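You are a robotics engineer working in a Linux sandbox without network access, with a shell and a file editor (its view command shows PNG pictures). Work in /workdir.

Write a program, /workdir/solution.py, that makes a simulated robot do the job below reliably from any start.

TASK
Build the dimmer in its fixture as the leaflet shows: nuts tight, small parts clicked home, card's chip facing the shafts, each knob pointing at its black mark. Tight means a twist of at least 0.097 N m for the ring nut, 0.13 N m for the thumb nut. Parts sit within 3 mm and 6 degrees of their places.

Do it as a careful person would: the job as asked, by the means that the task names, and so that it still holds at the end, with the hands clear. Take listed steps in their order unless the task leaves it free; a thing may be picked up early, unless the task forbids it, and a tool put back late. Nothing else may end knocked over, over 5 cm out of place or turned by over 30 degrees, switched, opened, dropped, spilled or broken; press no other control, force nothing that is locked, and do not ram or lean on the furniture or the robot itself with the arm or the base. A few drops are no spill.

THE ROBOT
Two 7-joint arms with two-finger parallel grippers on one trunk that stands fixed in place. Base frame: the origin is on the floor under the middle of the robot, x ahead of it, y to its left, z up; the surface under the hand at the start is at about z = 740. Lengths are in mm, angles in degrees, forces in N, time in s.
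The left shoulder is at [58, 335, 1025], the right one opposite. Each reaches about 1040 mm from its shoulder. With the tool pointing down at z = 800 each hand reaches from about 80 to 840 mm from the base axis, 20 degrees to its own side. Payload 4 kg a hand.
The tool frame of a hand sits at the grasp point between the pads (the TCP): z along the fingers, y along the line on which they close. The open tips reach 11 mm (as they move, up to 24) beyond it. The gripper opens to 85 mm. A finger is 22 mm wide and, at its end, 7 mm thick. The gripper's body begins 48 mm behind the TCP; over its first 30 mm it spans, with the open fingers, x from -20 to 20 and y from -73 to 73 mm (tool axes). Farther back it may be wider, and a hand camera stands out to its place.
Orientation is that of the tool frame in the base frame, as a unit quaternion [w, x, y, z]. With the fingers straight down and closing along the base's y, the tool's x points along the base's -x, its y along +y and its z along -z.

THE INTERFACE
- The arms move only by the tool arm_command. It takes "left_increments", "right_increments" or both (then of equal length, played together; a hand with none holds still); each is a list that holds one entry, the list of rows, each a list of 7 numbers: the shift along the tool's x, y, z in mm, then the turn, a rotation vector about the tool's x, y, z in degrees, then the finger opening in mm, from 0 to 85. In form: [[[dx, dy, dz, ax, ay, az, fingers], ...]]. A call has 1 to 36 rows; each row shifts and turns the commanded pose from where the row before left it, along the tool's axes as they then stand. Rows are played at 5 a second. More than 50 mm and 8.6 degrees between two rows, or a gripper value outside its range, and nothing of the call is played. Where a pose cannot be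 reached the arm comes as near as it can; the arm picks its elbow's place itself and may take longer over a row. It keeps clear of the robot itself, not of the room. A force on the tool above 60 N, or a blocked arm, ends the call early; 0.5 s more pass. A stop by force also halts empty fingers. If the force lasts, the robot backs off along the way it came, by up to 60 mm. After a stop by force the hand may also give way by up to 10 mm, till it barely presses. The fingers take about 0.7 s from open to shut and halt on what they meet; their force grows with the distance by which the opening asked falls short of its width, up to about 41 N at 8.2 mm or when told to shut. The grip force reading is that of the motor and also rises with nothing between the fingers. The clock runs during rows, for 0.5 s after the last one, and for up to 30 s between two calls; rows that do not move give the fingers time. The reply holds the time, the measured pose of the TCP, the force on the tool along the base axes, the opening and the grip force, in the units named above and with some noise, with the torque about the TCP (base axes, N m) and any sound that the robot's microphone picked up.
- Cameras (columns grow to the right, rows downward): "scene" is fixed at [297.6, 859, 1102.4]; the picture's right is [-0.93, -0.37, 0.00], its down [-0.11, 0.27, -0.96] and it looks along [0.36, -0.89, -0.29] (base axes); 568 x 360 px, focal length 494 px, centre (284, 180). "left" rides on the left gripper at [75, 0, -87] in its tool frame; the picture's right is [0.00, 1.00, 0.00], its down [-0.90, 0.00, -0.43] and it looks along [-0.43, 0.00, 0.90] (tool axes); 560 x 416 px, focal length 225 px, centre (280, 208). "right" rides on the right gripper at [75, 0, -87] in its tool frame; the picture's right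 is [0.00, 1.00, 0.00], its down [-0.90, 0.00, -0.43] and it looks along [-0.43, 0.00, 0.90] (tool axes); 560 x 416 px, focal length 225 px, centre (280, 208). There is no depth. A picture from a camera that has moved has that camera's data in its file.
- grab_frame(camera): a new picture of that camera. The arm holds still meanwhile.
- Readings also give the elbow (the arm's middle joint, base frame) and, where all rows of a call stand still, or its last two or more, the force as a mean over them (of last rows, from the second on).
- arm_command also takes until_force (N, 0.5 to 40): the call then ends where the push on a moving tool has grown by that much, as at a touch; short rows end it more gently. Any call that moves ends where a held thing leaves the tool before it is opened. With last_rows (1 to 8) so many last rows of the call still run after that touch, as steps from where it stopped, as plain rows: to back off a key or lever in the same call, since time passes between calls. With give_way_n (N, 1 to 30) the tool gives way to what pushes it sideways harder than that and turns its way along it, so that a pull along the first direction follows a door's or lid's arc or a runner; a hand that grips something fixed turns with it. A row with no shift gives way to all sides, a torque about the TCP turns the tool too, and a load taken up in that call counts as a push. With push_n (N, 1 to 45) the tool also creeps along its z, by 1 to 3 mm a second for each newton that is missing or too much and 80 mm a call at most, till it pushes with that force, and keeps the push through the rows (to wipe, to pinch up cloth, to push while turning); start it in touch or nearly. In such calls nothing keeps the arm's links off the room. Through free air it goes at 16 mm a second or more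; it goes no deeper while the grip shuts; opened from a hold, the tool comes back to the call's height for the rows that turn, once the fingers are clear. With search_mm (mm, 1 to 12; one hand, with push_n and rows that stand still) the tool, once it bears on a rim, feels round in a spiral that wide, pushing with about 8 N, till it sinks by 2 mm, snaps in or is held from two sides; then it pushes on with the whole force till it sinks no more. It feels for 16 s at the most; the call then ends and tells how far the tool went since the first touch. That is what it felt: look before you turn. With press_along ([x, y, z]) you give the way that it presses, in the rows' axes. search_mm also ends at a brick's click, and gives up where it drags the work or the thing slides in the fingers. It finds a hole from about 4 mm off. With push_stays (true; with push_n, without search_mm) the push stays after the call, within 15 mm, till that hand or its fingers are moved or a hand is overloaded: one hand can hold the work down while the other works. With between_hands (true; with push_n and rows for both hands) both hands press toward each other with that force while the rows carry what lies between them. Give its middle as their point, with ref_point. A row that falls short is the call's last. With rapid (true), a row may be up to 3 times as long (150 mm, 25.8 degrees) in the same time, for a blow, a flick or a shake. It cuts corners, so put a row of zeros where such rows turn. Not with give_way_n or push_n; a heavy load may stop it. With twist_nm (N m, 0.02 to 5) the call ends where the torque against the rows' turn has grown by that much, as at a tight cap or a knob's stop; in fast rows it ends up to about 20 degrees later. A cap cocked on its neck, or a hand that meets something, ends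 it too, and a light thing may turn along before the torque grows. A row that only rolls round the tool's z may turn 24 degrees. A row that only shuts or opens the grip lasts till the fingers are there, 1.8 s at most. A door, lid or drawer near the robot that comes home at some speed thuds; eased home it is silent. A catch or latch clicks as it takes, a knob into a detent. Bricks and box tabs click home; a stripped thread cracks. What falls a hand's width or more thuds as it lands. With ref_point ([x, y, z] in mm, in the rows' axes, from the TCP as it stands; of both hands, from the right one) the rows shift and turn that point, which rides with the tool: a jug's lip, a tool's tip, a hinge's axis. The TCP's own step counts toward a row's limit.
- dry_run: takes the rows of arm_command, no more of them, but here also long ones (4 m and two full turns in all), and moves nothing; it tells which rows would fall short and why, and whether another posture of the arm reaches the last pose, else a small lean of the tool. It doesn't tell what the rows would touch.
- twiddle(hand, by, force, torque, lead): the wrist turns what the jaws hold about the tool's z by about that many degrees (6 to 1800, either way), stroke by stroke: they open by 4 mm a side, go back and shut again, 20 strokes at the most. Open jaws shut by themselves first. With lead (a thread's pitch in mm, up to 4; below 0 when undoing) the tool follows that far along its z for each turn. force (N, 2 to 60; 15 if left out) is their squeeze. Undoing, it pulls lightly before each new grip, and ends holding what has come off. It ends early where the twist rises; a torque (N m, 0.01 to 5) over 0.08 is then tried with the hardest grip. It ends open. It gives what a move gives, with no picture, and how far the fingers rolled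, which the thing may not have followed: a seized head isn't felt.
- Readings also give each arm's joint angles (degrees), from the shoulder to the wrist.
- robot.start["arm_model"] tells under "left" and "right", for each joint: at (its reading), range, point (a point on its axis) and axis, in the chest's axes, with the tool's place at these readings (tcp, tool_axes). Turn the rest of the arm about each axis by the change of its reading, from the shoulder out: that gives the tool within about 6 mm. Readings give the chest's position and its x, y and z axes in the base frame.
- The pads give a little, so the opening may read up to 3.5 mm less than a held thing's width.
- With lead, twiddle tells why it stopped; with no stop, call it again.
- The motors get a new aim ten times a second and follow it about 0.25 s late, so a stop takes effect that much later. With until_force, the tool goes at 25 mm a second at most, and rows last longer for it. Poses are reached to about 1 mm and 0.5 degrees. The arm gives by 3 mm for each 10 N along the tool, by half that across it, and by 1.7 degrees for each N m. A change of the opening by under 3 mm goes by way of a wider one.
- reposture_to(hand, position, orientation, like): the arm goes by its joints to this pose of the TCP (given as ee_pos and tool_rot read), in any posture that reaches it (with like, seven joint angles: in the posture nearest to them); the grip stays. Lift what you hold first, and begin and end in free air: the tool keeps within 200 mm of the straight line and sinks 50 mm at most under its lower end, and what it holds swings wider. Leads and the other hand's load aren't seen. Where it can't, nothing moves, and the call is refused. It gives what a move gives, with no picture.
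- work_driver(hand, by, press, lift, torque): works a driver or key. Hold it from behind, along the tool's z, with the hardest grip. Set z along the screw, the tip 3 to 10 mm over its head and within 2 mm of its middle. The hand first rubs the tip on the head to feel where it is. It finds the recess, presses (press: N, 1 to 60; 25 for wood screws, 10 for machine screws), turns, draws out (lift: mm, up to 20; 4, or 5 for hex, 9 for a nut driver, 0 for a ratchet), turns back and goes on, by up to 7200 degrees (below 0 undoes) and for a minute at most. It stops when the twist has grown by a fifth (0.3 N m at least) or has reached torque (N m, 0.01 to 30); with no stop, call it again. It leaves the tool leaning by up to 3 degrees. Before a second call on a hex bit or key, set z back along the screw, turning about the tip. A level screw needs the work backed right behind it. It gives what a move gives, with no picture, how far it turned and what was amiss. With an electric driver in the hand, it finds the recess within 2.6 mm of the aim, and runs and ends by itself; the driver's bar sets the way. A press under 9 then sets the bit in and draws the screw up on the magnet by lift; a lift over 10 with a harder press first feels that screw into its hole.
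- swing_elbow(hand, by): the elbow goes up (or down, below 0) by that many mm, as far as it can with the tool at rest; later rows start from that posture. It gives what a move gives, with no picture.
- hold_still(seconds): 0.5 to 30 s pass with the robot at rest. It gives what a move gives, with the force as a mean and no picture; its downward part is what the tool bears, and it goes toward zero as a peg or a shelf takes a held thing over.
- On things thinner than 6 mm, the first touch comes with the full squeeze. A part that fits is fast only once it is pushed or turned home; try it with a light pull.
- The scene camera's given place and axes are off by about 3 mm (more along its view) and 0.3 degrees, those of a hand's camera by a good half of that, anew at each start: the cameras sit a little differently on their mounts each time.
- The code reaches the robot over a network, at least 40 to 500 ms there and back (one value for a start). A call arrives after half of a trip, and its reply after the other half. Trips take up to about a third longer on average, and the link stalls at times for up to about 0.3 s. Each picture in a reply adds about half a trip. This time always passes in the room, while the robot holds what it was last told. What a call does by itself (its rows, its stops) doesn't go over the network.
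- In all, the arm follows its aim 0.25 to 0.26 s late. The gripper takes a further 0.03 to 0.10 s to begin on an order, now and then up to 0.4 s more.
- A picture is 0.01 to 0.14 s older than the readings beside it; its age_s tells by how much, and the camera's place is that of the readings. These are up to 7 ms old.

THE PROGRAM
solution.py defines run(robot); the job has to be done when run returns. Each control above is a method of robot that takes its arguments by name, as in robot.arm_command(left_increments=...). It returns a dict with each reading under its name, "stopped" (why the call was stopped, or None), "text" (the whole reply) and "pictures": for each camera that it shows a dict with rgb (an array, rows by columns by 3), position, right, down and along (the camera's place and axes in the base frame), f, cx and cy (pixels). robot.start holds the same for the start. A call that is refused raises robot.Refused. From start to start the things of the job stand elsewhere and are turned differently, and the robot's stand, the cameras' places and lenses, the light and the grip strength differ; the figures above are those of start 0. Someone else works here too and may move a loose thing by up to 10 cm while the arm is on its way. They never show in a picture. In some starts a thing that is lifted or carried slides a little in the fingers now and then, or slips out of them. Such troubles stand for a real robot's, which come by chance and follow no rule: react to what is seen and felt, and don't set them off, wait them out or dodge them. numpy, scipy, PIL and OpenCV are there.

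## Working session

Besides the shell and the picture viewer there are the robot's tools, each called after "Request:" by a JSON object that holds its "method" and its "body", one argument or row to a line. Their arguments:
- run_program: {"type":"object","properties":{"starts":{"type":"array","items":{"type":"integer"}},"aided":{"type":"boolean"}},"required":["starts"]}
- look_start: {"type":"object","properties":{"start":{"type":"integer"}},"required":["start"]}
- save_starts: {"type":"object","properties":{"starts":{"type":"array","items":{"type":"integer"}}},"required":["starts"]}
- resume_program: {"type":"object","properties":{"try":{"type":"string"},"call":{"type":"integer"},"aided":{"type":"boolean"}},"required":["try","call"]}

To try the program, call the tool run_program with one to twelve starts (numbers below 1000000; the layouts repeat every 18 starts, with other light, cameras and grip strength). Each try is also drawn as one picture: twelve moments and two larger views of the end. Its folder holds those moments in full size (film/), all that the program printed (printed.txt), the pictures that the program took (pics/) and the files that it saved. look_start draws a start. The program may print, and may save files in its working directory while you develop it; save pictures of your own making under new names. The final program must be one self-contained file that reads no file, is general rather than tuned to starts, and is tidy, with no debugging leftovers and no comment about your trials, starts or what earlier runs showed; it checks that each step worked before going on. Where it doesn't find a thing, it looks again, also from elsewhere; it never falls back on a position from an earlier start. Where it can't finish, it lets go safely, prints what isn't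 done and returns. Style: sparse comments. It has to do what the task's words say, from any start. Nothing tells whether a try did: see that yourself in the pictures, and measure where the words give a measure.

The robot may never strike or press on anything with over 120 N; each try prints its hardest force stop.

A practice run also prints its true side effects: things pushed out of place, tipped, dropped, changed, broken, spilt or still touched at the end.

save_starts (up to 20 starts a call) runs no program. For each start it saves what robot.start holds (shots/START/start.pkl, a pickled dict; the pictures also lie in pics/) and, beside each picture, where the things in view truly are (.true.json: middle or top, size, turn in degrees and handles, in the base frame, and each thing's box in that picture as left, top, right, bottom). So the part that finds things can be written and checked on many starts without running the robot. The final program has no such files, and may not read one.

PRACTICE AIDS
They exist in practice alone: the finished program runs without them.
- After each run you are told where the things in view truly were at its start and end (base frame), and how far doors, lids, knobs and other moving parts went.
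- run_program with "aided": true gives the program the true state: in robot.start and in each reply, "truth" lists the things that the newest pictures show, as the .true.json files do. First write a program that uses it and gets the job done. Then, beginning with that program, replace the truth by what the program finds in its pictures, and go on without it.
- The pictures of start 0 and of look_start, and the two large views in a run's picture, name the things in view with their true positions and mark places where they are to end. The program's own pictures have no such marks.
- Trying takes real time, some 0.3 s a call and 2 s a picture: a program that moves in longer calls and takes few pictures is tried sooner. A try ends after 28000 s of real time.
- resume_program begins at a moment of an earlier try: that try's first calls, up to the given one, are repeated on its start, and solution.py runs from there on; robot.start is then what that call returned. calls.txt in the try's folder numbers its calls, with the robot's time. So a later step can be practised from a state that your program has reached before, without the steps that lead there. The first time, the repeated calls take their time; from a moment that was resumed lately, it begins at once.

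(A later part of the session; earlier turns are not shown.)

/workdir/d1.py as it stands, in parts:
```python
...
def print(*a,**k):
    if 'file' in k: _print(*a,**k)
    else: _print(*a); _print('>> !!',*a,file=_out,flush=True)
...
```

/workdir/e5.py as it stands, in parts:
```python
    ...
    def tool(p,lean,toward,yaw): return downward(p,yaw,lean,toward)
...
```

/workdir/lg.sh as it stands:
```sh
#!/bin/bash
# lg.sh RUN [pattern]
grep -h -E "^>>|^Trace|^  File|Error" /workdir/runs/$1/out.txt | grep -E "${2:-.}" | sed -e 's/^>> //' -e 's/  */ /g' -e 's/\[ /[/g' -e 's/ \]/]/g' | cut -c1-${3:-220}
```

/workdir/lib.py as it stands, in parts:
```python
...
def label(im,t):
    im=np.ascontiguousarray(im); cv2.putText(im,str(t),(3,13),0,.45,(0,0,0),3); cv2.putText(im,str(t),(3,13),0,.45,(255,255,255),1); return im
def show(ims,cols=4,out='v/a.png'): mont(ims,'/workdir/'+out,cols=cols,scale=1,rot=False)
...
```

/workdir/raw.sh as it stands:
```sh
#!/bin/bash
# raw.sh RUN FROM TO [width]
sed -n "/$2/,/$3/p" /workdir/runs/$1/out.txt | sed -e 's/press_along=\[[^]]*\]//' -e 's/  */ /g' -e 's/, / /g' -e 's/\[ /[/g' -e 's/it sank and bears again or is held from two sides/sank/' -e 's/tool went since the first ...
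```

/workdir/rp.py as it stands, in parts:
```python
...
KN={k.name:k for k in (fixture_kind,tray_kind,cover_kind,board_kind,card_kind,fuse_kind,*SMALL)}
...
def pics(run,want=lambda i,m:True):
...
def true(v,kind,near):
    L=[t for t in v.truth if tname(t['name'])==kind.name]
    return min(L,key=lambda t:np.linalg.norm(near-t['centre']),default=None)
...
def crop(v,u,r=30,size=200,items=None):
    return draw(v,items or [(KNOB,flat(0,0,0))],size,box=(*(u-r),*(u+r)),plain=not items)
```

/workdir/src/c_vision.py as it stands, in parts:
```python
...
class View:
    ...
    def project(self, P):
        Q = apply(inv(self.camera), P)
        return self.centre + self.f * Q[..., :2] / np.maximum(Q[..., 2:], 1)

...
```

```bash
cd /workdir && ./lg.sh 019_start0 'DROP|!!|fallen|HANDOVER|STOP|====|insert|CRASH|hover|put_down' 150 | tail -n +48; echo; ./lg.sh 019_start12 'DROP|!!|HANDOVER|STOP|====|insert|CRASH|hover|put_down|END' 130
```

```text
fallen relay 7s ["('relay', 526, -3, 94, 'fall2') TRUE d=[0.4 -0.2 -0.4] yaw=0 tilt=0"]
hover left relay 7.8s [0.02 0. -0.27 0.] s=0.95 fall=2 TRUE d=[0.4 -0.2 -0.4] yaw=0 tilt=0
HANDOVER [529.68 -9.7 846.51 45. 0. -0.]
put_down right relay [519.68 -29.7 739.89 0. 0. 135.]
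fallen relay 8s ["('relay', 509, -22, 79, 'fall2') TRUE d=[3.8 -0.8 -0.4] yaw=89 tilt=90"]
hover left relay 9.0s [11.84 2.29 9.5 -68.28] s=0.79 fall=2 TRUE d=[3.8 -0.8 -0.4] yaw=89 tilt=90
fallen relay 8s ["('relay', 513, -35, 77, 'fall2') TRUE d=[0.2 -1.3 -0.4] yaw=-1 tilt=90"]
hover right relay 8.9s [-6.25 0. 11.17 -0.] s=0.77 fall=2 TRUE d=[0.2 -1.3 -0.4] yaw=-1 tilt=90
fallen relay 8s ["('relay', 525, -22, 75, 'fall2') TRUE d=[0.5 -1.2 -0.4] yaw=-179 tilt=90"]
hover right relay 8.4s [-0.07 0. 17.75 -0.] s=0.75 fall=2 TRUE d=[0.5 -1.2 -0.4] yaw=-179 tilt=90
fallen relay 8s ["('relay', 513, -35, 75, 'fall2') TRUE d=[0.5 -1.3 -0.4] yaw=0 tilt=90"]
hover right relay 8.6s [-0.04 -0. 17.9 0.] s=0.75 fall=2 TRUE d=[0.5 -1.3 -0.4] yaw=0 tilt=90
fallen relay 8s ["('relay', 513, -34, 75, 'fall2') TRUE d=[0.3 -1.3 -0.4] yaw=1 tilt=90"]
hover right relay 9.0s [0.01 0. 0.13 0.] s=0.76 fall=2 TRUE d=[0.3 -1.3 -0.4] yaw=1 tilt=90
HANDOVER [529.68 -9.7 846.51 -0. 68.88 166.3]
put_down left relay [519.68 -29.7 739.89 0. 0. 135.]
fallen relay 8s ["('relay', 518, -30, 83, 'fall3') TRUE d=[0.5 -0.4 0.1] yaw=180 tilt=180"]
hover left relay 8.7s [0.16 1.49 18. 0.] s=0.84 fall=3 TRUE d=[0.5 -0.4 0.1] yaw=180 tilt=180
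fallen relay 8s ["('relay', 519, -30, 86, 'fall3') TRUE d=[-0.4 -0.7 0.1] yaw=-1 tilt=180"]
hover right relay 8.5s [-0.37 0.85 -0. 179.4] s=0.87 fall=3 TRUE d=[-0.4 -0.7 0.1] yaw=-1 tilt=180
!! relay the relay could not be picked up
!! SKIPPED relay
==== card t= 1071.5 call 354 02:16:26 cpu=247
hover right card 0.3s [0.43 -0.07 -0. -0.] s=1.00 fall=0 TRUE d=[-0.2 -0.5 -0.4] yaw=-0 tilt=0
DROP card 0 30
!! card the card slipped in the fingers or out of them
==== card t= 1115.6 call 371 02:17:16 cpu=255
fallen card 2s ["('card', 653, -272, 77, 'fall1') TRUE d=[0.1 -1. 0.3] yaw=-157 tilt=90", "('card', 605, -416, 43) TRUE d=[40.7 148.4 -3.4] yaw=95 til
STOP plan 24s cost=47.9 right w=19.0 lean=90 [526.4 -96.42 740.69 -100.84 41.77 100.84]
fallen card 5s ["('card', 653, -273, 72, 'fall1') TRUE d=[0.6 -0.4 0.3] yaw=132 tilt=90"]
hover right card 5.8s [-0. 0.92 -0.04 0.] s=0.73 fall=1 TRUE d=[0.6 -0.4 0.3] yaw=132 tilt=90
put_down right card [526.4 -96.42 740.69 -100.84 41.77 100.84]
fallen card 4s ["('card', 512, -81, 73, 'fall2') TRUE d=[-0.1 -1. 0.3] yaw=-178 tilt=90"]
hover right card 4.5s [-2. -0.76 20.62 -0.01] s=0.73 fall=2 TRUE d=[-0.1 -1. 0.3] yaw=-178 tilt=90
fallen card 5s ["('card', 512, -81, 76, 'fall2') TRUE d=[-0.1 -1. 0.3] yaw=53 tilt=90"]
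hover right card 5.8s [-0. -0.09 0. 0.] s=0.76 fall=2 TRUE d=[-0.1 -1. 0.3] yaw=53 tilt=90
HANDOVER [529.68 -9.7 843.19 -35.18 -35.18 -84.92]
!! card the fingers closed to 1.4 mm on the card
!! card there is no free place for the card
!! card there is no free place for the card
!! SKIPPED card
!! there is no free place for the card; not done: card, fuse, cover, left thumb nut, ring nut of the green channel, red lens, yellow lens, red knob, y
!! withdrawing: there is no free place for the card

==== board t= 52.9 call 18 01:52:54 cpu=6
hover left board 1.1s [0.12 -0.17 -0. 0.07] s=0.65 fall=0 TRUE d=[-0.5 -0.9 0.1] yaw=0 tilt=0
insert board False [-0.13 -0.48 -1.5] 16s
==== relay t= 121.9 call 40 01:55:08 cpu=20
hover right relay 0.6s [0.41 0.29 -0. -3.15] s=0.87 fall=0 TRUE d=[-1.5 -0.1 0.6] yaw=-1 tilt=0
DROP relay 55 60
!! relay the relay slipped in the fingers or out of them
==== relay t= 151.2 call 51 01:55:47 cpu=21
hover right relay 9.7s [-10.03 -1.31 7.5 -2.45] s=0.80 fall=1 TRUE d=[-1.2 0.1 0.1] yaw=152 tilt=90
hover right relay 9.9s [0. 0.03 -0.12 0.] s=0.82 fall=1 TRUE d=[-1.2 -0.1 0.1] yaw=118 tilt=90
HANDOVER [480.5 40.23 844.57 -35.18 35.18 84.92]
put_down left relay [470.5 40.23 739.37 0. 0. 0.]
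hover left relay 8.5s [0.84 0.02 18. -0.] s=0.95 fall=3 TRUE d=[0.7 -0.3 0.6] yaw=179 tilt=0
hover left relay 9.1s [-0.03 0.02 18. 0.] s=0.97 fall=0 TRUE d=[0.6 -0.3 0.6] yaw=180 tilt=0
hover left relay 10.3s [0.24 -0.19 -0. -0.2] s=0.97 fall=0 TRUE d=[0.9 -0.5 0.6] yaw=180 tilt=0
insert relay True [-0.3 0.37 -1.61] 19s
==== card t= 416.0 call 136 02:02:07 cpu=80
hover right card 0.5s [0.09 0.15 -0. 0.03] s=1.00 fall=0 TRUE d=[-1.1 -0.1 0.1] yaw=-0 tilt=0
insert card True [-0.14 0.36 0.39] 17s
==== fuse t= 455.8 call 153 02:03:04 cpu=81
hover right fuse 0.5s [-0.25 -0.33 -0. -0.03] s=1.00 fall=0 TRUE d=[-1.5 0.2 0.3] yaw=-0 tilt=9
DROP fuse 30 50
!! fuse the fuse slipped in the fingers or out of them
==== fuse t= 479.0 call 163 02:03:34 cpu=82
!! fuse no fuse was found
==== fuse t= 548.0 call 181 02:05:28 cpu=118
hover right fuse 0.6s [-0.46 -0.32 -0. -0.07] s=1.00 fall=0 TRUE d=[-0.3 -1.6 0.3] yaw=-0 tilt=81
insert fuse False [-1.03 0.37 2.49] 14s
==== cover t= 647.2 call 213 02:07:39 cpu=129
hover right cover 0.8s [0.15 0.33 0. -0.03] s=0.87 fall=0 TRUE d=[-0.7 0.1 0.6] yaw=-0 tilt=0
insert cover False [-0.94 0.27 0.03] 34s
==== left thumb nut t= 702.5 call 230 02:09:41 cpu=130
hover left thumb nut 0.5s [0.29 0.08 0. 0.] s=0.89 fall=0 TRUE d=[-0.5 -1.5 0.6] yaw=0 tilt=0
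DROP thumb nut 55 60
!! left thumb nut the thumb nut slipped in the fingers or out of them
==== left thumb nut t= 734.0 call 241 02:10:20 cpu=131
hover left thumb nut 10.5s [0.11 0.08 0. -33.77] s=0.95 fall=0 TRUE d=[-0.5 -1. 0.6] yaw=0 tilt=0
insert left thumb nut False [-0.2 0.3 4.24] 16s
==== ring nut of the blue channel t= 829.6 call 270 02:12:24 cpu=149
hover left ring nut 0.3s [0.13 0.82 -0. 0.] s=0.95 fall=0 TRUE d=[-0.7 -0.5 0.1] yaw=0 tilt=0
DROP ring nut 55 60
!! ring nut of the blue channel the ring nut slipped in the fingers or out of them
==== ring nut of the blue channel t= 857.4 call 280 02:12:56 cpu=154
hover left ring nut 5.7s [-0.19 0.43 0. -12.41] s=1.00 fall=0 TRUE d=[0.2 -1.1 0.1] yaw=0 tilt=0
insert ring nut of the blue channel False [0.33 0.67 4.66] 17s
==== yellow lens t= 954.2 call 309 02:14:43 cpu=172
hover right yellow lens 0.6s [0.73 -1.03 -0. 0.] s=0.88 fall=0 TRUE d=[-1. -0.4 0.7] yaw=0 tilt=0
DROP yellow lens 55 60
!! yellow lens the yellow lens slipped in the fingers or out of them
==== yellow lens t= 988.8 call 320 02:15:18 cpu=177
hover right yellow lens 8.5s [0.91 5.68 5.65 -51.11] s=0.88 fall=1 TRUE d=[-0.9 -0.2 1.] yaw=0 tilt=90
hover right yellow lens 9.1s [-0. 0.53 -0.12 0.] s=0.88 fall=1 TRUE d=[-1.1 -0.4 1.] yaw=0 tilt=90
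HANDOVER [480.5 40.23 845.04 -35.18 35.18 84.92]
put_down left yellow lens [470.5 40.23 739.37 0. 0. 0.]
hover left yellow lens 9.3s [-1. 1.06 -0. 38.81] s=0.89 fall=0 TRUE d=[-0.5 -0.3 0.7] yaw=0 tilt=0
insert yellow lens True [0.4 0.3 -1.19] 12s
==== green lens t= 1207.5 call 386 02:20:04 cpu=225
hover left green lens 0.5s [4.4 5.01 -0. -0.] s=0.84 fall=0 TRUE d=[-0.7 -0.8 0.7] yaw=0 tilt=0
DROP green lens 0 15
!! green lens the green lens slipped in the fingers or out of them
==== green lens t= 1240.5 call 398 02:20:42 cpu=235
hover left green lens 9.3s [-0.25 0.19 -0. 155.28] s=0.96 fall=0 TRUE d=[-0.1 -0.9 0.7] yaw=0 tilt=0
insert green lens True [0.48 0.12 -0.46] 15s
==== yellow knob t= 1336.0 call 428 02:22:36 cpu=261
hover left yellow knob 0.9s [-1.18 -0.12 0. -1.75] s=0.94 fall=0 TRUE d=[-0. -0.9 0.6] yaw=-0 tilt=0
!! yellow knob the fingers closed to 0.1 mm on the yellow knob
==== yellow knob t= 1356.3 call 436 02:22:58 cpu=262
hover left yellow knob 9.6s [-0.99 -0.53 0. -4.04] s=0.98 fall=0 TRUE d=[-0.2 -0.2 0.6] yaw=-0 tilt=0
DROP yellow knob 55 45
!! yellow knob the yellow knob slipped in the fingers or out of them
==== yellow knob t= 1439.1 call 461 02:24:40 cpu=280
hover left yellow knob 9.6s [-10.44 -0.49 10.1 2.37] s=0.98 fall=1 TRUE d=[0.6 -0.4 1.6] yaw=-58 tilt=90
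STOP plan 1s cost=0.6 left w=20.1 lean=90 [461.5 40.23 749.47 0. 90. 0.]
hover left yellow knob 9.8s [-0. 0.1 -0.1 -0.] s=0.99 fall=1 TRUE d=[0.6 -0.3 1.6] yaw=135 tilt=90
put_down left yellow knob [461.5 40.23 749.47 0. 90. 0.]
hover left yellow knob 10.3s [-0. -0.82 -0.08 -0.] s=0.99 fall=1 TRUE d=[0.6 -0.5 1.6] yaw=134 tilt=90
HANDOVER [480.5 40.23 847.12 35.18 35.18 -84.92]
put_down right yellow knob [470.5 40.23 739.37 0. 0. 0.]
hover left yellow knob 9.9s [-1.31 1.45 0. -84.86] s=0.98 fall=0 TRUE d=[-0.2 -0.6 0.6] yaw=-0 tilt=0
hover left yellow knob 9.4s [0.08 -0.03 0. -0.86] s=0.98 fall=0 TRUE d=[-0.2 -0.5 0.6] yaw=1 tilt=0
insert yellow knob True [-0.27 0.4 -3.41] 19s
==== green knob t= 1739.6 call 558 02:30:44 cpu=341
hover left green knob 1.0s [0.75 0.78 0. 2.4] s=0.86 fall=0 TRUE d=[0.2 -0.6 0.6] yaw=0 tilt=0
DROP green knob 45 90
!! green knob the green knob slipped in the fingers or out of them
==== green knob t= 1764.4 call 568 02:31:02 cpu=342
hover left green knob 12.4s [0.79 1.22 -0. -0.15] s=0.91 fall=0 TRUE d=[-0. -0.8 0.6] yaw=0 tilt=0
insert green knob True [-0.27 0.26 -0.57] 17s
END 02:32:34 cpu=362
```

```bash
cd /workdir && cat > t45.py <<'E'
# crops of a kind by true tilt
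from rp import *
k=KN[sys.argv[1]]; ims={}; 
for run in sys.argv[3:]:
    for v in pics(run,lambda i,m:m['caller'][-1] in('look_closely','look_round')):
        t=true(v,k,v.tool[:3,3])
        if t is None or np.linalg.norm(np.array(t['centre'])[:2]-v.tool[:2,3])>60 or t['centre'][2]>760: continue
        key=(run,round(t['tilt']/20),*np.round(np.array(t['centre'][:2])/5))
        c=np.array(t['centre']); u=v.project(c)
        ims.setdefault(key,[])
        if len(ims[key])<4: ims[key].append(label(crop(v,u,int(sys.argv[2]),220),f"{run[-2:]} {v.i} t{t['tilt']:.0f}"))
        if len(ims[key])==1: print(key,{a:t[a] for a in t if a!='box'})
L=[]
for key in ims:
    if len(ims[key])==4: L+=ims[key]
show(L[:24],8)
E
python t45.py relay 45 019_start0 019_start12 | cut -c1-250
```

```text
('019_start0', 0, np.float64(166.0), np.float64(-22.0)) {'name': 'blue relay', 'centre': [829.0, -111.0, 749.0], 'size': [19.0, 15.0, 18.0], 'yaw': 87.0, 'tilt': 0, 'foot_top_z': [740.0, 758.0]}
('019_start0', 0, np.float64(157.0), np.float64(-33.0)) {'name': 'blue relay', 'centre': [787.0, -163.0, 749.0], 'size': [19.0, 15.0, 18.0], 'yaw': 81.0, 'tilt': 0, 'foot_top_z': [740.0, 758.0]}
('019_start0', 0, np.float64(158.0), np.float64(-33.0)) {'name': 'blue relay', 'centre': [788.0, -164.0, 749.0], 'size': [19.0, 15.0, 18.0], 'yaw': 78.0, 'tilt': 0, 'foot_top_z': [740.0, 758.0]}
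('019_start0', 0, np.float64(104.0), np.float64(-2.0)) {'name': 'blue relay', 'centre': [520.0, -10.0, 749.0], 'size': [19.0, 15.0, 18.0], 'yaw': 135.0, 'tilt': 0, 'foot_top_z': [740.0, 758.0]}
('019_start0', 4, np.float64(104.0), np.float64(-2.0)) {'name': 'blue relay', 'centre': [519.0, -9.0, 749.0], 'size': [19.0, 15.0, 18.0], 'yaw': 45.0, 'tilt': 90, 'foot_top_z': [740.0, 759.0]}
('019_start0', 4, np.float64(104.0), np.float64(-6.0)) {'name': 'blue relay', 'centre': [520.0, -30.0, 749.0], 'size': [19.0, 15.0, 18.0], 'yaw': 45.0, 'tilt': 90, 'foot_top_z': [740.0, 759.0]}
('019_start0', 9, np.float64(104.0), np.float64(-6.0)) {'name': 'blue relay', 'centre': [519.0, -31.0, 749.0], 'size': [19.0, 15.0, 18.0], 'yaw': -135.0, 'tilt': 180, 'foot_top_z': [740.0, 758.0]}
('019_start12', 0, np.float64(93.0), np.float64(-53.0)) {'name': 'blue relay', 'centre': [466.0, -266.0, 749.0], 'size': [19.0, 15.0, 18.0], 'yaw': -36.0, 'tilt': 0, 'foot_top_z': [740.0, 758.0]}
('019_start12', 4, np.float64(85.0), np.float64(-55.0)) {'name': 'blue relay', 'centre': [424.0, -273.0, 747.0], 'size': [19.0, 15.0, 18.0], 'yaw': -126.0, 'tilt': 90, 'foot_top_z': [740.0, 755.0]}
('019_start12', 0, np.float64(94.0), np.float64(8.0)) {'name': 'blue relay', 'centre': [472.0, 40.0, 749.0], 'size': [19.0, 15.0, 18.0], 'yaw': -90.0, 'tilt': 0, 'foot_top_z': [740.0, 758.0]}
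```

View /workdir/v/a.png

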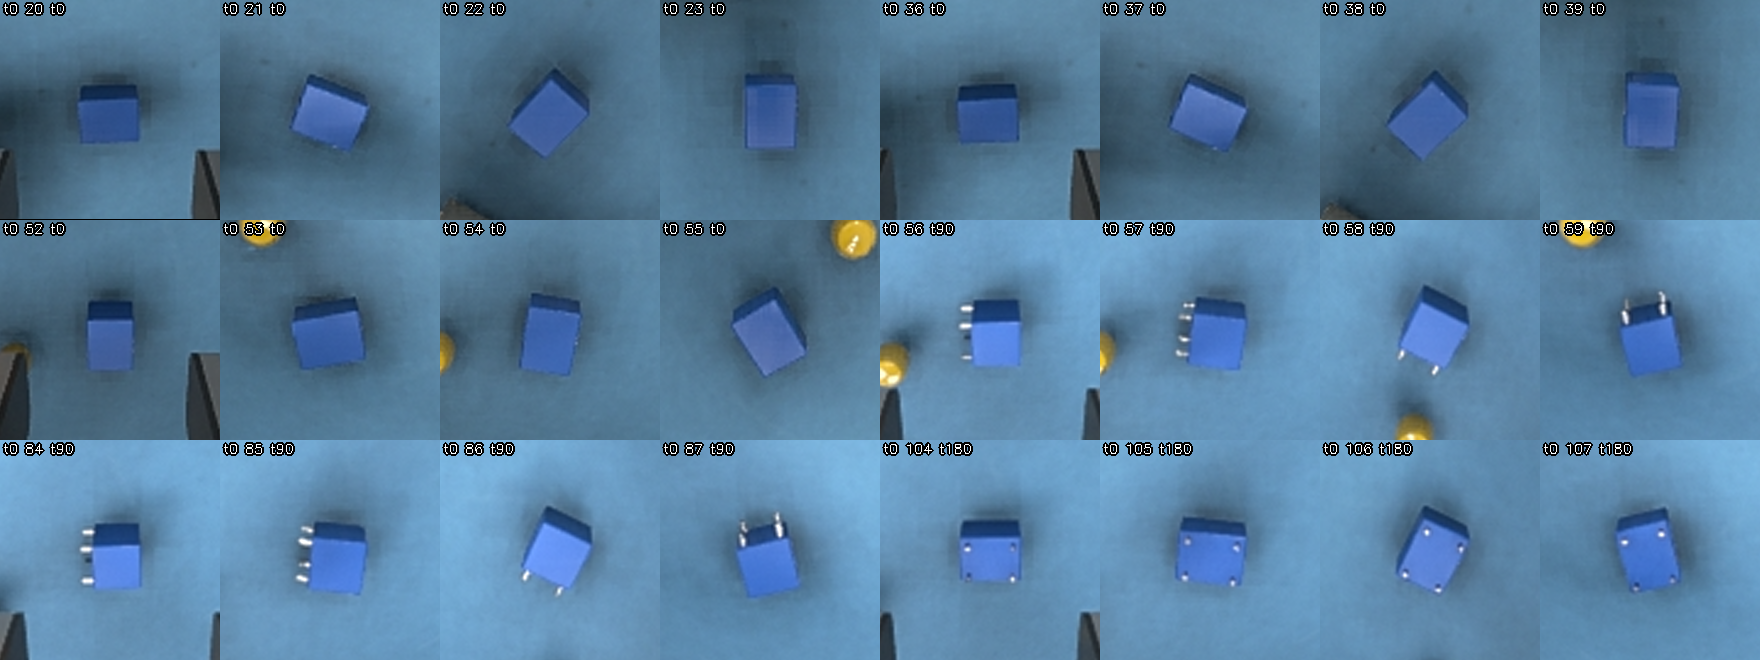

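```bash
cd /workdir && python t45.py card 45 019_start0 019_start9 019_start13 | cut -c1-250
```

```text
('019_start0', 0, np.float64(133.0), np.float64(-47.0)) {'name': 'red driver card', 'centre': [664.0, -235.0, 753.0], 'size': [24.0, 4.0, 19.0], 'yaw': -90.0, 'tilt': 0, 'foot_top_z': [744.0, 763.0]}
('019_start0', 4, np.float64(129.0), np.float64(-53.0)) {'name': 'red driver card', 'centre': [647.0, -267.0, 746.0], 'size': [24.0, 4.0, 19.0], 'yaw': -134.0, 'tilt': 90, 'foot_top_z': [744.0, 748.0]}
('019_start0', 4, np.float64(104.0), np.float64(-18.0)) {'name': 'red driver card', 'centre': [519.0, -89.0, 742.0], 'size': [24.0, 4.0, 19.0], 'yaw': -135.0, 'tilt': 90, 'foot_top_z': [740.0, 744.0]}
('019_start9', 0, np.float64(123.0), np.float64(-47.0)) {'name': 'red driver card', 'centre': [614.0, -235.0, 753.0], 'size': [24.0, 4.0, 19.0], 'yaw': -90.0, 'tilt': 0, 'foot_top_z': [744.0, 763.0]}
('019_start9', 4, np.float64(120.0), np.float64(-36.0)) {'name': 'red driver card', 'centre': [600.0, -178.0, 742.0], 'size': [24.0, 4.0, 19.0], 'yaw': 92.0, 'tilt': 90, 'foot_top_z': [740.0, 744.0]}
('019_start9', 4, np.float64(94.0), np.float64(-6.0)) {'name': 'red driver card', 'centre': [471.0, -30.0, 742.0], 'size': [24.0, 4.0, 19.0], 'yaw': 45.0, 'tilt': 90, 'foot_top_z': [740.0, 744.0]}
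('019_start13', 0, np.float64(113.0), np.float64(-37.0)) {'name': 'red driver card', 'centre': [564.0, -185.0, 753.0], 'size': [24.0, 4.0, 19.0], 'yaw': -90.0, 'tilt': 0, 'foot_top_z': [744.0, 763.0]}
('019_start13', 5, np.float64(120.0), np.float64(-33.0)) {'name': 'red driver card', 'centre': [599.0, -165.0, 744.0], 'size': [24.0, 4.0, 19.0], 'yaw': -164.0, 'tilt': 102, 'foot_top_z': [740.0, 748.0]}
('019_start13', 4, np.float64(84.0), np.float64(8.0)) {'name': 'red driver card', 'centre': [420.0, 41.0, 742.0], 'size': [24.0, 4.0, 19.0], 'yaw': -91.0, 'tilt': 90, 'foot_top_z': [740.0, 744.0]}
```

View /workdir/v/a.png

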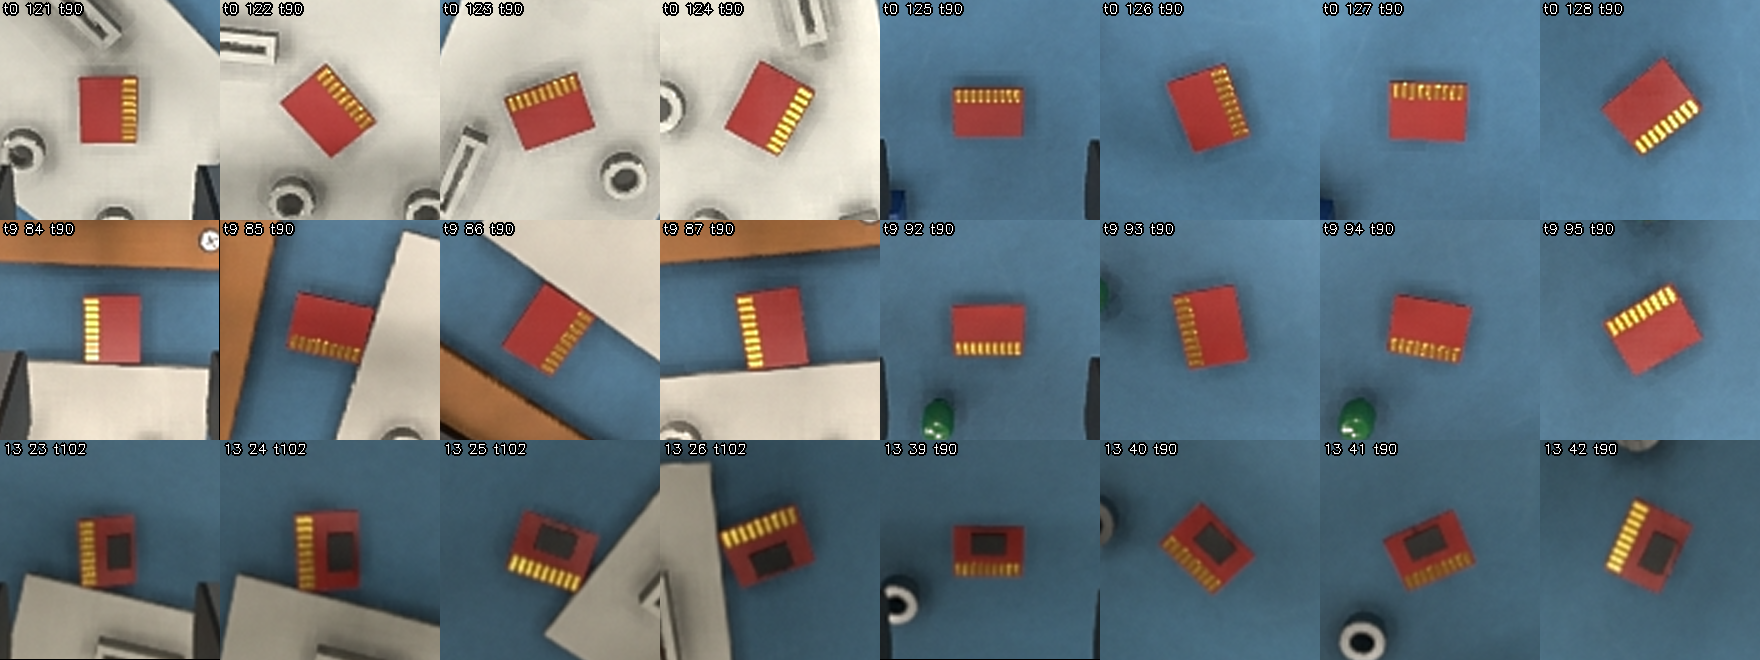

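```bash
cd /workdir && python t45.py 'ring nut' 24 019_start9 019_start12 | cut -c1-250; ./lg.sh 019_start9 'ring' 170; ./raw.sh 019_start9 '==== ring' '==== blue lens' | tail -12
```

```text
('019_start9', 0, np.float64(108.0), np.float64(42.0)) {'name': 'ring nut', 'centre': [538.0, 208.0, 744.0], 'size': [15.0, 15.0, 9.0], 'yaw': -118.0, 'tilt': 0, 'foot_top_z': [740.0, 749.0]}
('019_start9', 0, np.float64(96.0), np.float64(64.0)) {'name': 'ring nut', 'centre': [482.0, 321.0, 744.0], 'size': [15.0, 15.0, 9.0], 'yaw': 43.0, 'tilt': 0, 'foot_top_z': [740.0, 749.0]}
('019_start9', 0, np.float64(102.0), np.float64(29.0)) {'name': 'ring nut', 'centre': [512.0, 145.0, 744.0], 'size': [15.0, 15.0, 9.0], 'yaw': -34.0, 'tilt': 0, 'foot_top_z': [740.0, 749.0]}
('019_start9', 9, np.float64(109.0), np.float64(33.0)) {'name': 'ring nut', 'centre': [543.0, 167.0, 744.0], 'size': [15.0, 15.0, 9.0], 'yaw': -99.0, 'tilt': 180, 'foot_top_z': [740.0, 749.0]}
('019_start12', 0, np.float64(89.0), np.float64(25.0)) {'name': 'ring nut', 'centre': [445.0, 123.0, 744.0], 'size': [15.0, 15.0, 9.0], 'yaw': 101.0, 'tilt': 0, 'foot_top_z': [740.0, 749.0]}
('019_start12', 0, np.float64(90.0), np.float64(26.0)) {'name': 'ring nut', 'centre': [452.0, 131.0, 744.0], 'size': [15.0, 15.0, 9.0], 'yaw': 74.0, 'tilt': 0, 'foot_top_z': [740.0, 749.0]}
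('019_start12', 0, np.float64(119.0), np.float64(76.0)) {'name': 'ring nut', 'centre': [594.0, 382.0, 744.0], 'size': [15.0, 15.0, 9.0], 'yaw': -144.0, 'tilt': 0, 'foot_top_z': [740.0, 749.0]}
layout 9 {'skip': ['right thumb', 'red channel', 'green channel', 'blue channel', 'yellow lens', 'yellow knob', 'green lens', 'green knob'], 'loose': 1, 'drop': {'relay':
survey board 10s [('tray', 591, -280, 80), ('cover', 755, 56, 78), ('board', 784, 286, 79), ('ring nut', 557, 302, 100), ('ring nut', 537, 209, 100), ('yellow lens', 673,
survey relay 14s [('tray', 591, -280, 79), ('cover', 755, 55, 75), ('ring nut', 512, 145, 100), ('ring nut', 538, 208, 100), ('ring nut', 556, 302, 100), ('yellow lens', 
survey relay 8s [('tray', 591, -280, 85), ('cover', 755, 56, 77), ('ring nut', 556, 302, 100), ('ring nut', 537, 209, 100), ('yellow lens', 674, -158, 100), ('green lens'
survey relay 8s [('tray', 591, -280, 81), ('cover', 755, 55, 78), ('ring nut', 556, 302, 100), ('yellow lens', 673, -158, 100), ('green lens', 461, 4, 99), ('thumb nut', 
survey card 6s [('tray', 591, -280, 80), ('cover', 755, 55, 79), ('ring nut', 556, 302, 100), ('yellow lens', 673, -158, 100), ('thumb nut', 583, 242, 98), ('red knob', 6
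survey card 9s [('tray', 591, -280, 84), ('cover', 756, 55, 79), ('ring nut', 556, 302, 100), ('yellow lens', 673, -158, 100), ('green lens', 460, 8, 99), ('red knob', 62
survey thumb nut 6s [('tray', 591, -280, 84), ('ring nut', 556, 302, 100), ('yellow lens', 673, -159, 99), ('green lens', 460, 4, 96), ('red knob', 622, 185, 96), ('ring 
==== ring nut of the yellow channel t= 1113.2 call 399 02:18:38 cpu=211
plan ('ring nut', 512, 145, 95) cost=4.1 left w=14.6 lean=0
hover left ring nut 0.7s [0.48 0.24 -0. -0.] s=0.95 fall=0 TRUE d=[-1. -1.1 0.1] yaw=0 tilt=0
grasp left ring nut [512.91 146.07 739.42] w=14.9 g=35.0 yaw=45 stretch=492
DROP ring nut 35 70
!! ring nut of the yellow channel the ring nut slipped in the fingers or out of them
==== ring nut of the yellow channel t= 1142.3 call 410 02:19:18 cpu=216
survey ring nut 6s [('tray', 591, -280, 80), ('ring nut', 556, 302, 100), ('yellow lens', 673, -158, 100), ('yellow knob', 665, 329, 100), ('ring nut', 543, 167, 98), ('r
plan ('ring nut', 543, 167, 98) cost=5.6 left w=14.6 lean=0
fallen ring nut 6s ["('ring nut', 543, 168, 85) TRUE d=[-0.7 -1.1 0.1] yaw=0 tilt=180"]
hover left ring nut 6.6s [-0.07 0.51 -0. -13.11] s=0.86 fall=0 TRUE d=[-0.7 -1.1 0.1] yaw=0 tilt=180
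grasp left ring nut [543.6 168.08 739.42] w=14.9 g=34.7 yaw=165 stretch=513
insert ring nut of the yellow channel False [0.11 -0.01 0.52] 15s
survey red lens 4s [('tray', 591, -280, 84), ('ring nut', 556, 302, 100), ('yellow knob', 665, 329, 100), ('green lens', 461, 4, 98), ('red knob', 622, 185, 96), ('ring n
survey blue lens 5s [('tray', 591, -280, 81), ('ring nut', 556, 302, 100), ('yellow lens', 674, -158, 100), ('green lens', 461, 4, 100), ('yellow knob', 665, 329, 100), (
survey red knob 6s [('tray', 590, -279, 82), ('ring nut', 556, 302, 100), ('ring nut', 537, 209, 100), ('green lens', 461, 4, 99), ('red knob', 626, 193, 97), ('ring nut'
survey blue knob 6s [('tray', 591, -280, 80), ('ring nut', 556, 302, 100), ('yellow knob', 665, 329, 100), ('green lens', 460, 7, 99), ('ring nut', 538, 208, 95), ('ring 
 #530 arm l9 uf=5 t=1511.6 [607.7 51.7 823.2] F[-0.5 0.4 -0.7] w12.1 g33.8
 #531 pic145
>> inhand [0. 0. 0.] [0. 0. 0.] sup 0.29 24 TRUE d=[-0.7 -1.5 1.2] yaw=0 tilt=0
 #532 arm l5 t=1513.4 [607.5 51.8 817.4] F[-0.4 -0.5 0.0] w12.1 g34.9
 #533 arm l4 t=1514.8 [607.8 51.4 817.9] F[0.0 -0.2 0.1] w12.1 g34.7
 #534 arm l8 uf=4 t=1517.3 [608.4 51.0 808.7] F[-0.6 0.3 0.6] w12.1 g35.3 STOP row 8: force [line] | heard: snap
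>> insert red lens True [0.67 -0.45 -0.12] 12s
 #535 arm l2 t=1518.5 [608.4 51.1 808.8] F[0.5 0.2 -0.2] w16.8 g0.0
 #536 arm l8 t=1520.7 [608.3 50.8 853.6] F[0.2 -0.7 0.1] w16.8 g0.1
 #537 pic146
>> shows True TRUE d=[0.1 -0.5 0.7] yaw=0 tilt=1
>> ==== blue lens t= 1520.7 call 537 02:27:08 cpu=319
```

View /workdir/v/a.png

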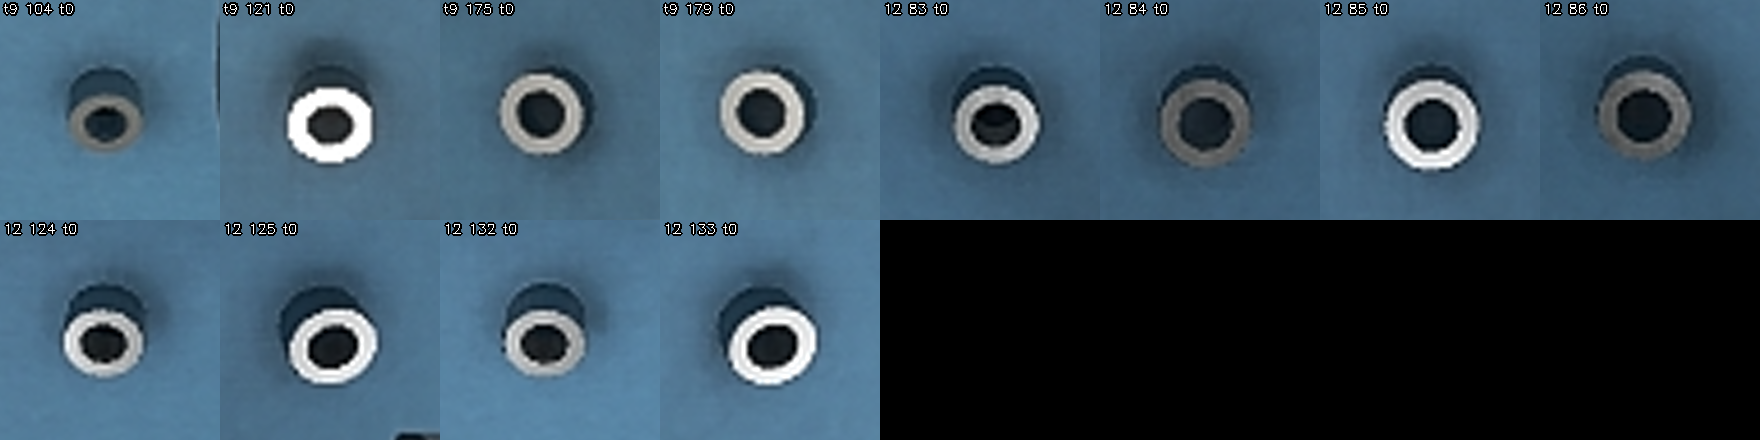

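```bash
cd /workdir && cat > t46.py <<'E'
from rp import *
k=KN[sys.argv[1]]; L=[]
for v in pics(sys.argv[3],lambda i,m:int(sys.argv[4])<=i<=int(sys.argv[5])):
    t=true(v,k,v.tool[:3,3])
    if t is None: continue
    c=np.array(t['centre']); u=v.project(c); print(v.i,v.caller,t['centre'],t['tilt'])
    L.append(label(crop(v,u,int(sys.argv[2]),220),f"{v.i} t{t['tilt']:.0f}"))
show(L[:16],8)
E
python t46.py 'ring nut' 24 019_start9 121 137; ./raw.sh 019_start9 '>> grasp left ring nut .543' '>> insert ring'
```

```text
121 ['approach', 'look_closely', 'look_round'] [538.0, 208.0, 744.0] 0
122 ['approach', 'look_closely', 'look_round'] [543.0, 167.0, 744.0] 180
123 ['place', 'insert', 'see_load'] [580.0, 11.0, 822.0] 180
124 ['fetch', 'approach', 'look_closely'] [581.0, 11.0, 789.0] 179
125 ['do', 'fetch', 'survey'] [538.0, 208.0, 744.0] 0
126 ['do', 'fetch', 'survey'] [581.0, 11.0, 789.0] 179
127 ['do', 'fetch', 'survey'] [538.0, 208.0, 744.0] 0
128 ['do', 'fetch', 'survey'] [581.0, 11.0, 789.0] 179
129 ['fetch', 'approach', 'look_closely'] [581.0, 11.0, 789.0] 179
130 ['approach', 'look_closely', 'look_round'] [581.0, 11.0, 789.0] 179
131 ['approach', 'look_closely', 'look_round'] [581.0, 11.0, 789.0] 179
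132 ['approach', 'look_closely', 'look_round'] [581.0, 11.0, 789.0] 179
133 ['fetch', 'approach', 'look_closely'] [581.0, 11.0, 789.0] 179
134 ['approach', 'look_closely', 'look_round'] [581.0, 11.0, 789.0] 179
135 ['approach', 'look_closely', 'look_round'] [581.0, 11.0, 789.0] 179
136 ['approach', 'look_closely', 'look_round'] [581.0, 11.0, 789.0] 179
137 ['fetch', 'approach', 'look_closely'] [581.0, 11.0, 789.0] 179
>> grasp left ring nut [543.6 168.08 739.42] w=14.9 g=34.7 yaw=165 stretch=513
 #430 arm l3 t=1202.3 [544.2 167.9 778.0] F[-0.3 -0.4 0.6] w14.9 g35.3
 #431 arm l18 t=1206.5 [580.4 10.8 847.1] F[0.3 0.6 -0.1] w14.9 g33.9
 #432 arm l4 uf=5 t=1208.0 [580.8 10.8 844.4] F[-0.4 0.7 -0.9] w14.9 g35.4
 #433 pic123
>> inhand [0. 0. 0.] [0. 0. 0.] sup 0.56 51 TRUE d=[-0.8 -0.3 0.4] yaw=0 tilt=180
 #434 arm l5 t=1209.8 [581.1 10.6 837.9] F[0.1 0.2 -0.4] w14.9 g34.3
 #435 arm l4 t=1211.2 [581.0 10.6 837.9] F[-0.5 0.3 -0.6] w14.9 g35.1
 #436 arm l4 t=1212.6 [581.0 10.6 837.9] F[-0.5 -0.4 -0.5] w14.9 g34.5
 #437 arm l21 uf=4 t=1217.3 [581.2 10.5 811.1] F[0.0 0.0 1.9] w14.9 g34.3
>> insert ring nut of the yellow channel False [0.11 -0.01 0.52] 15s
```

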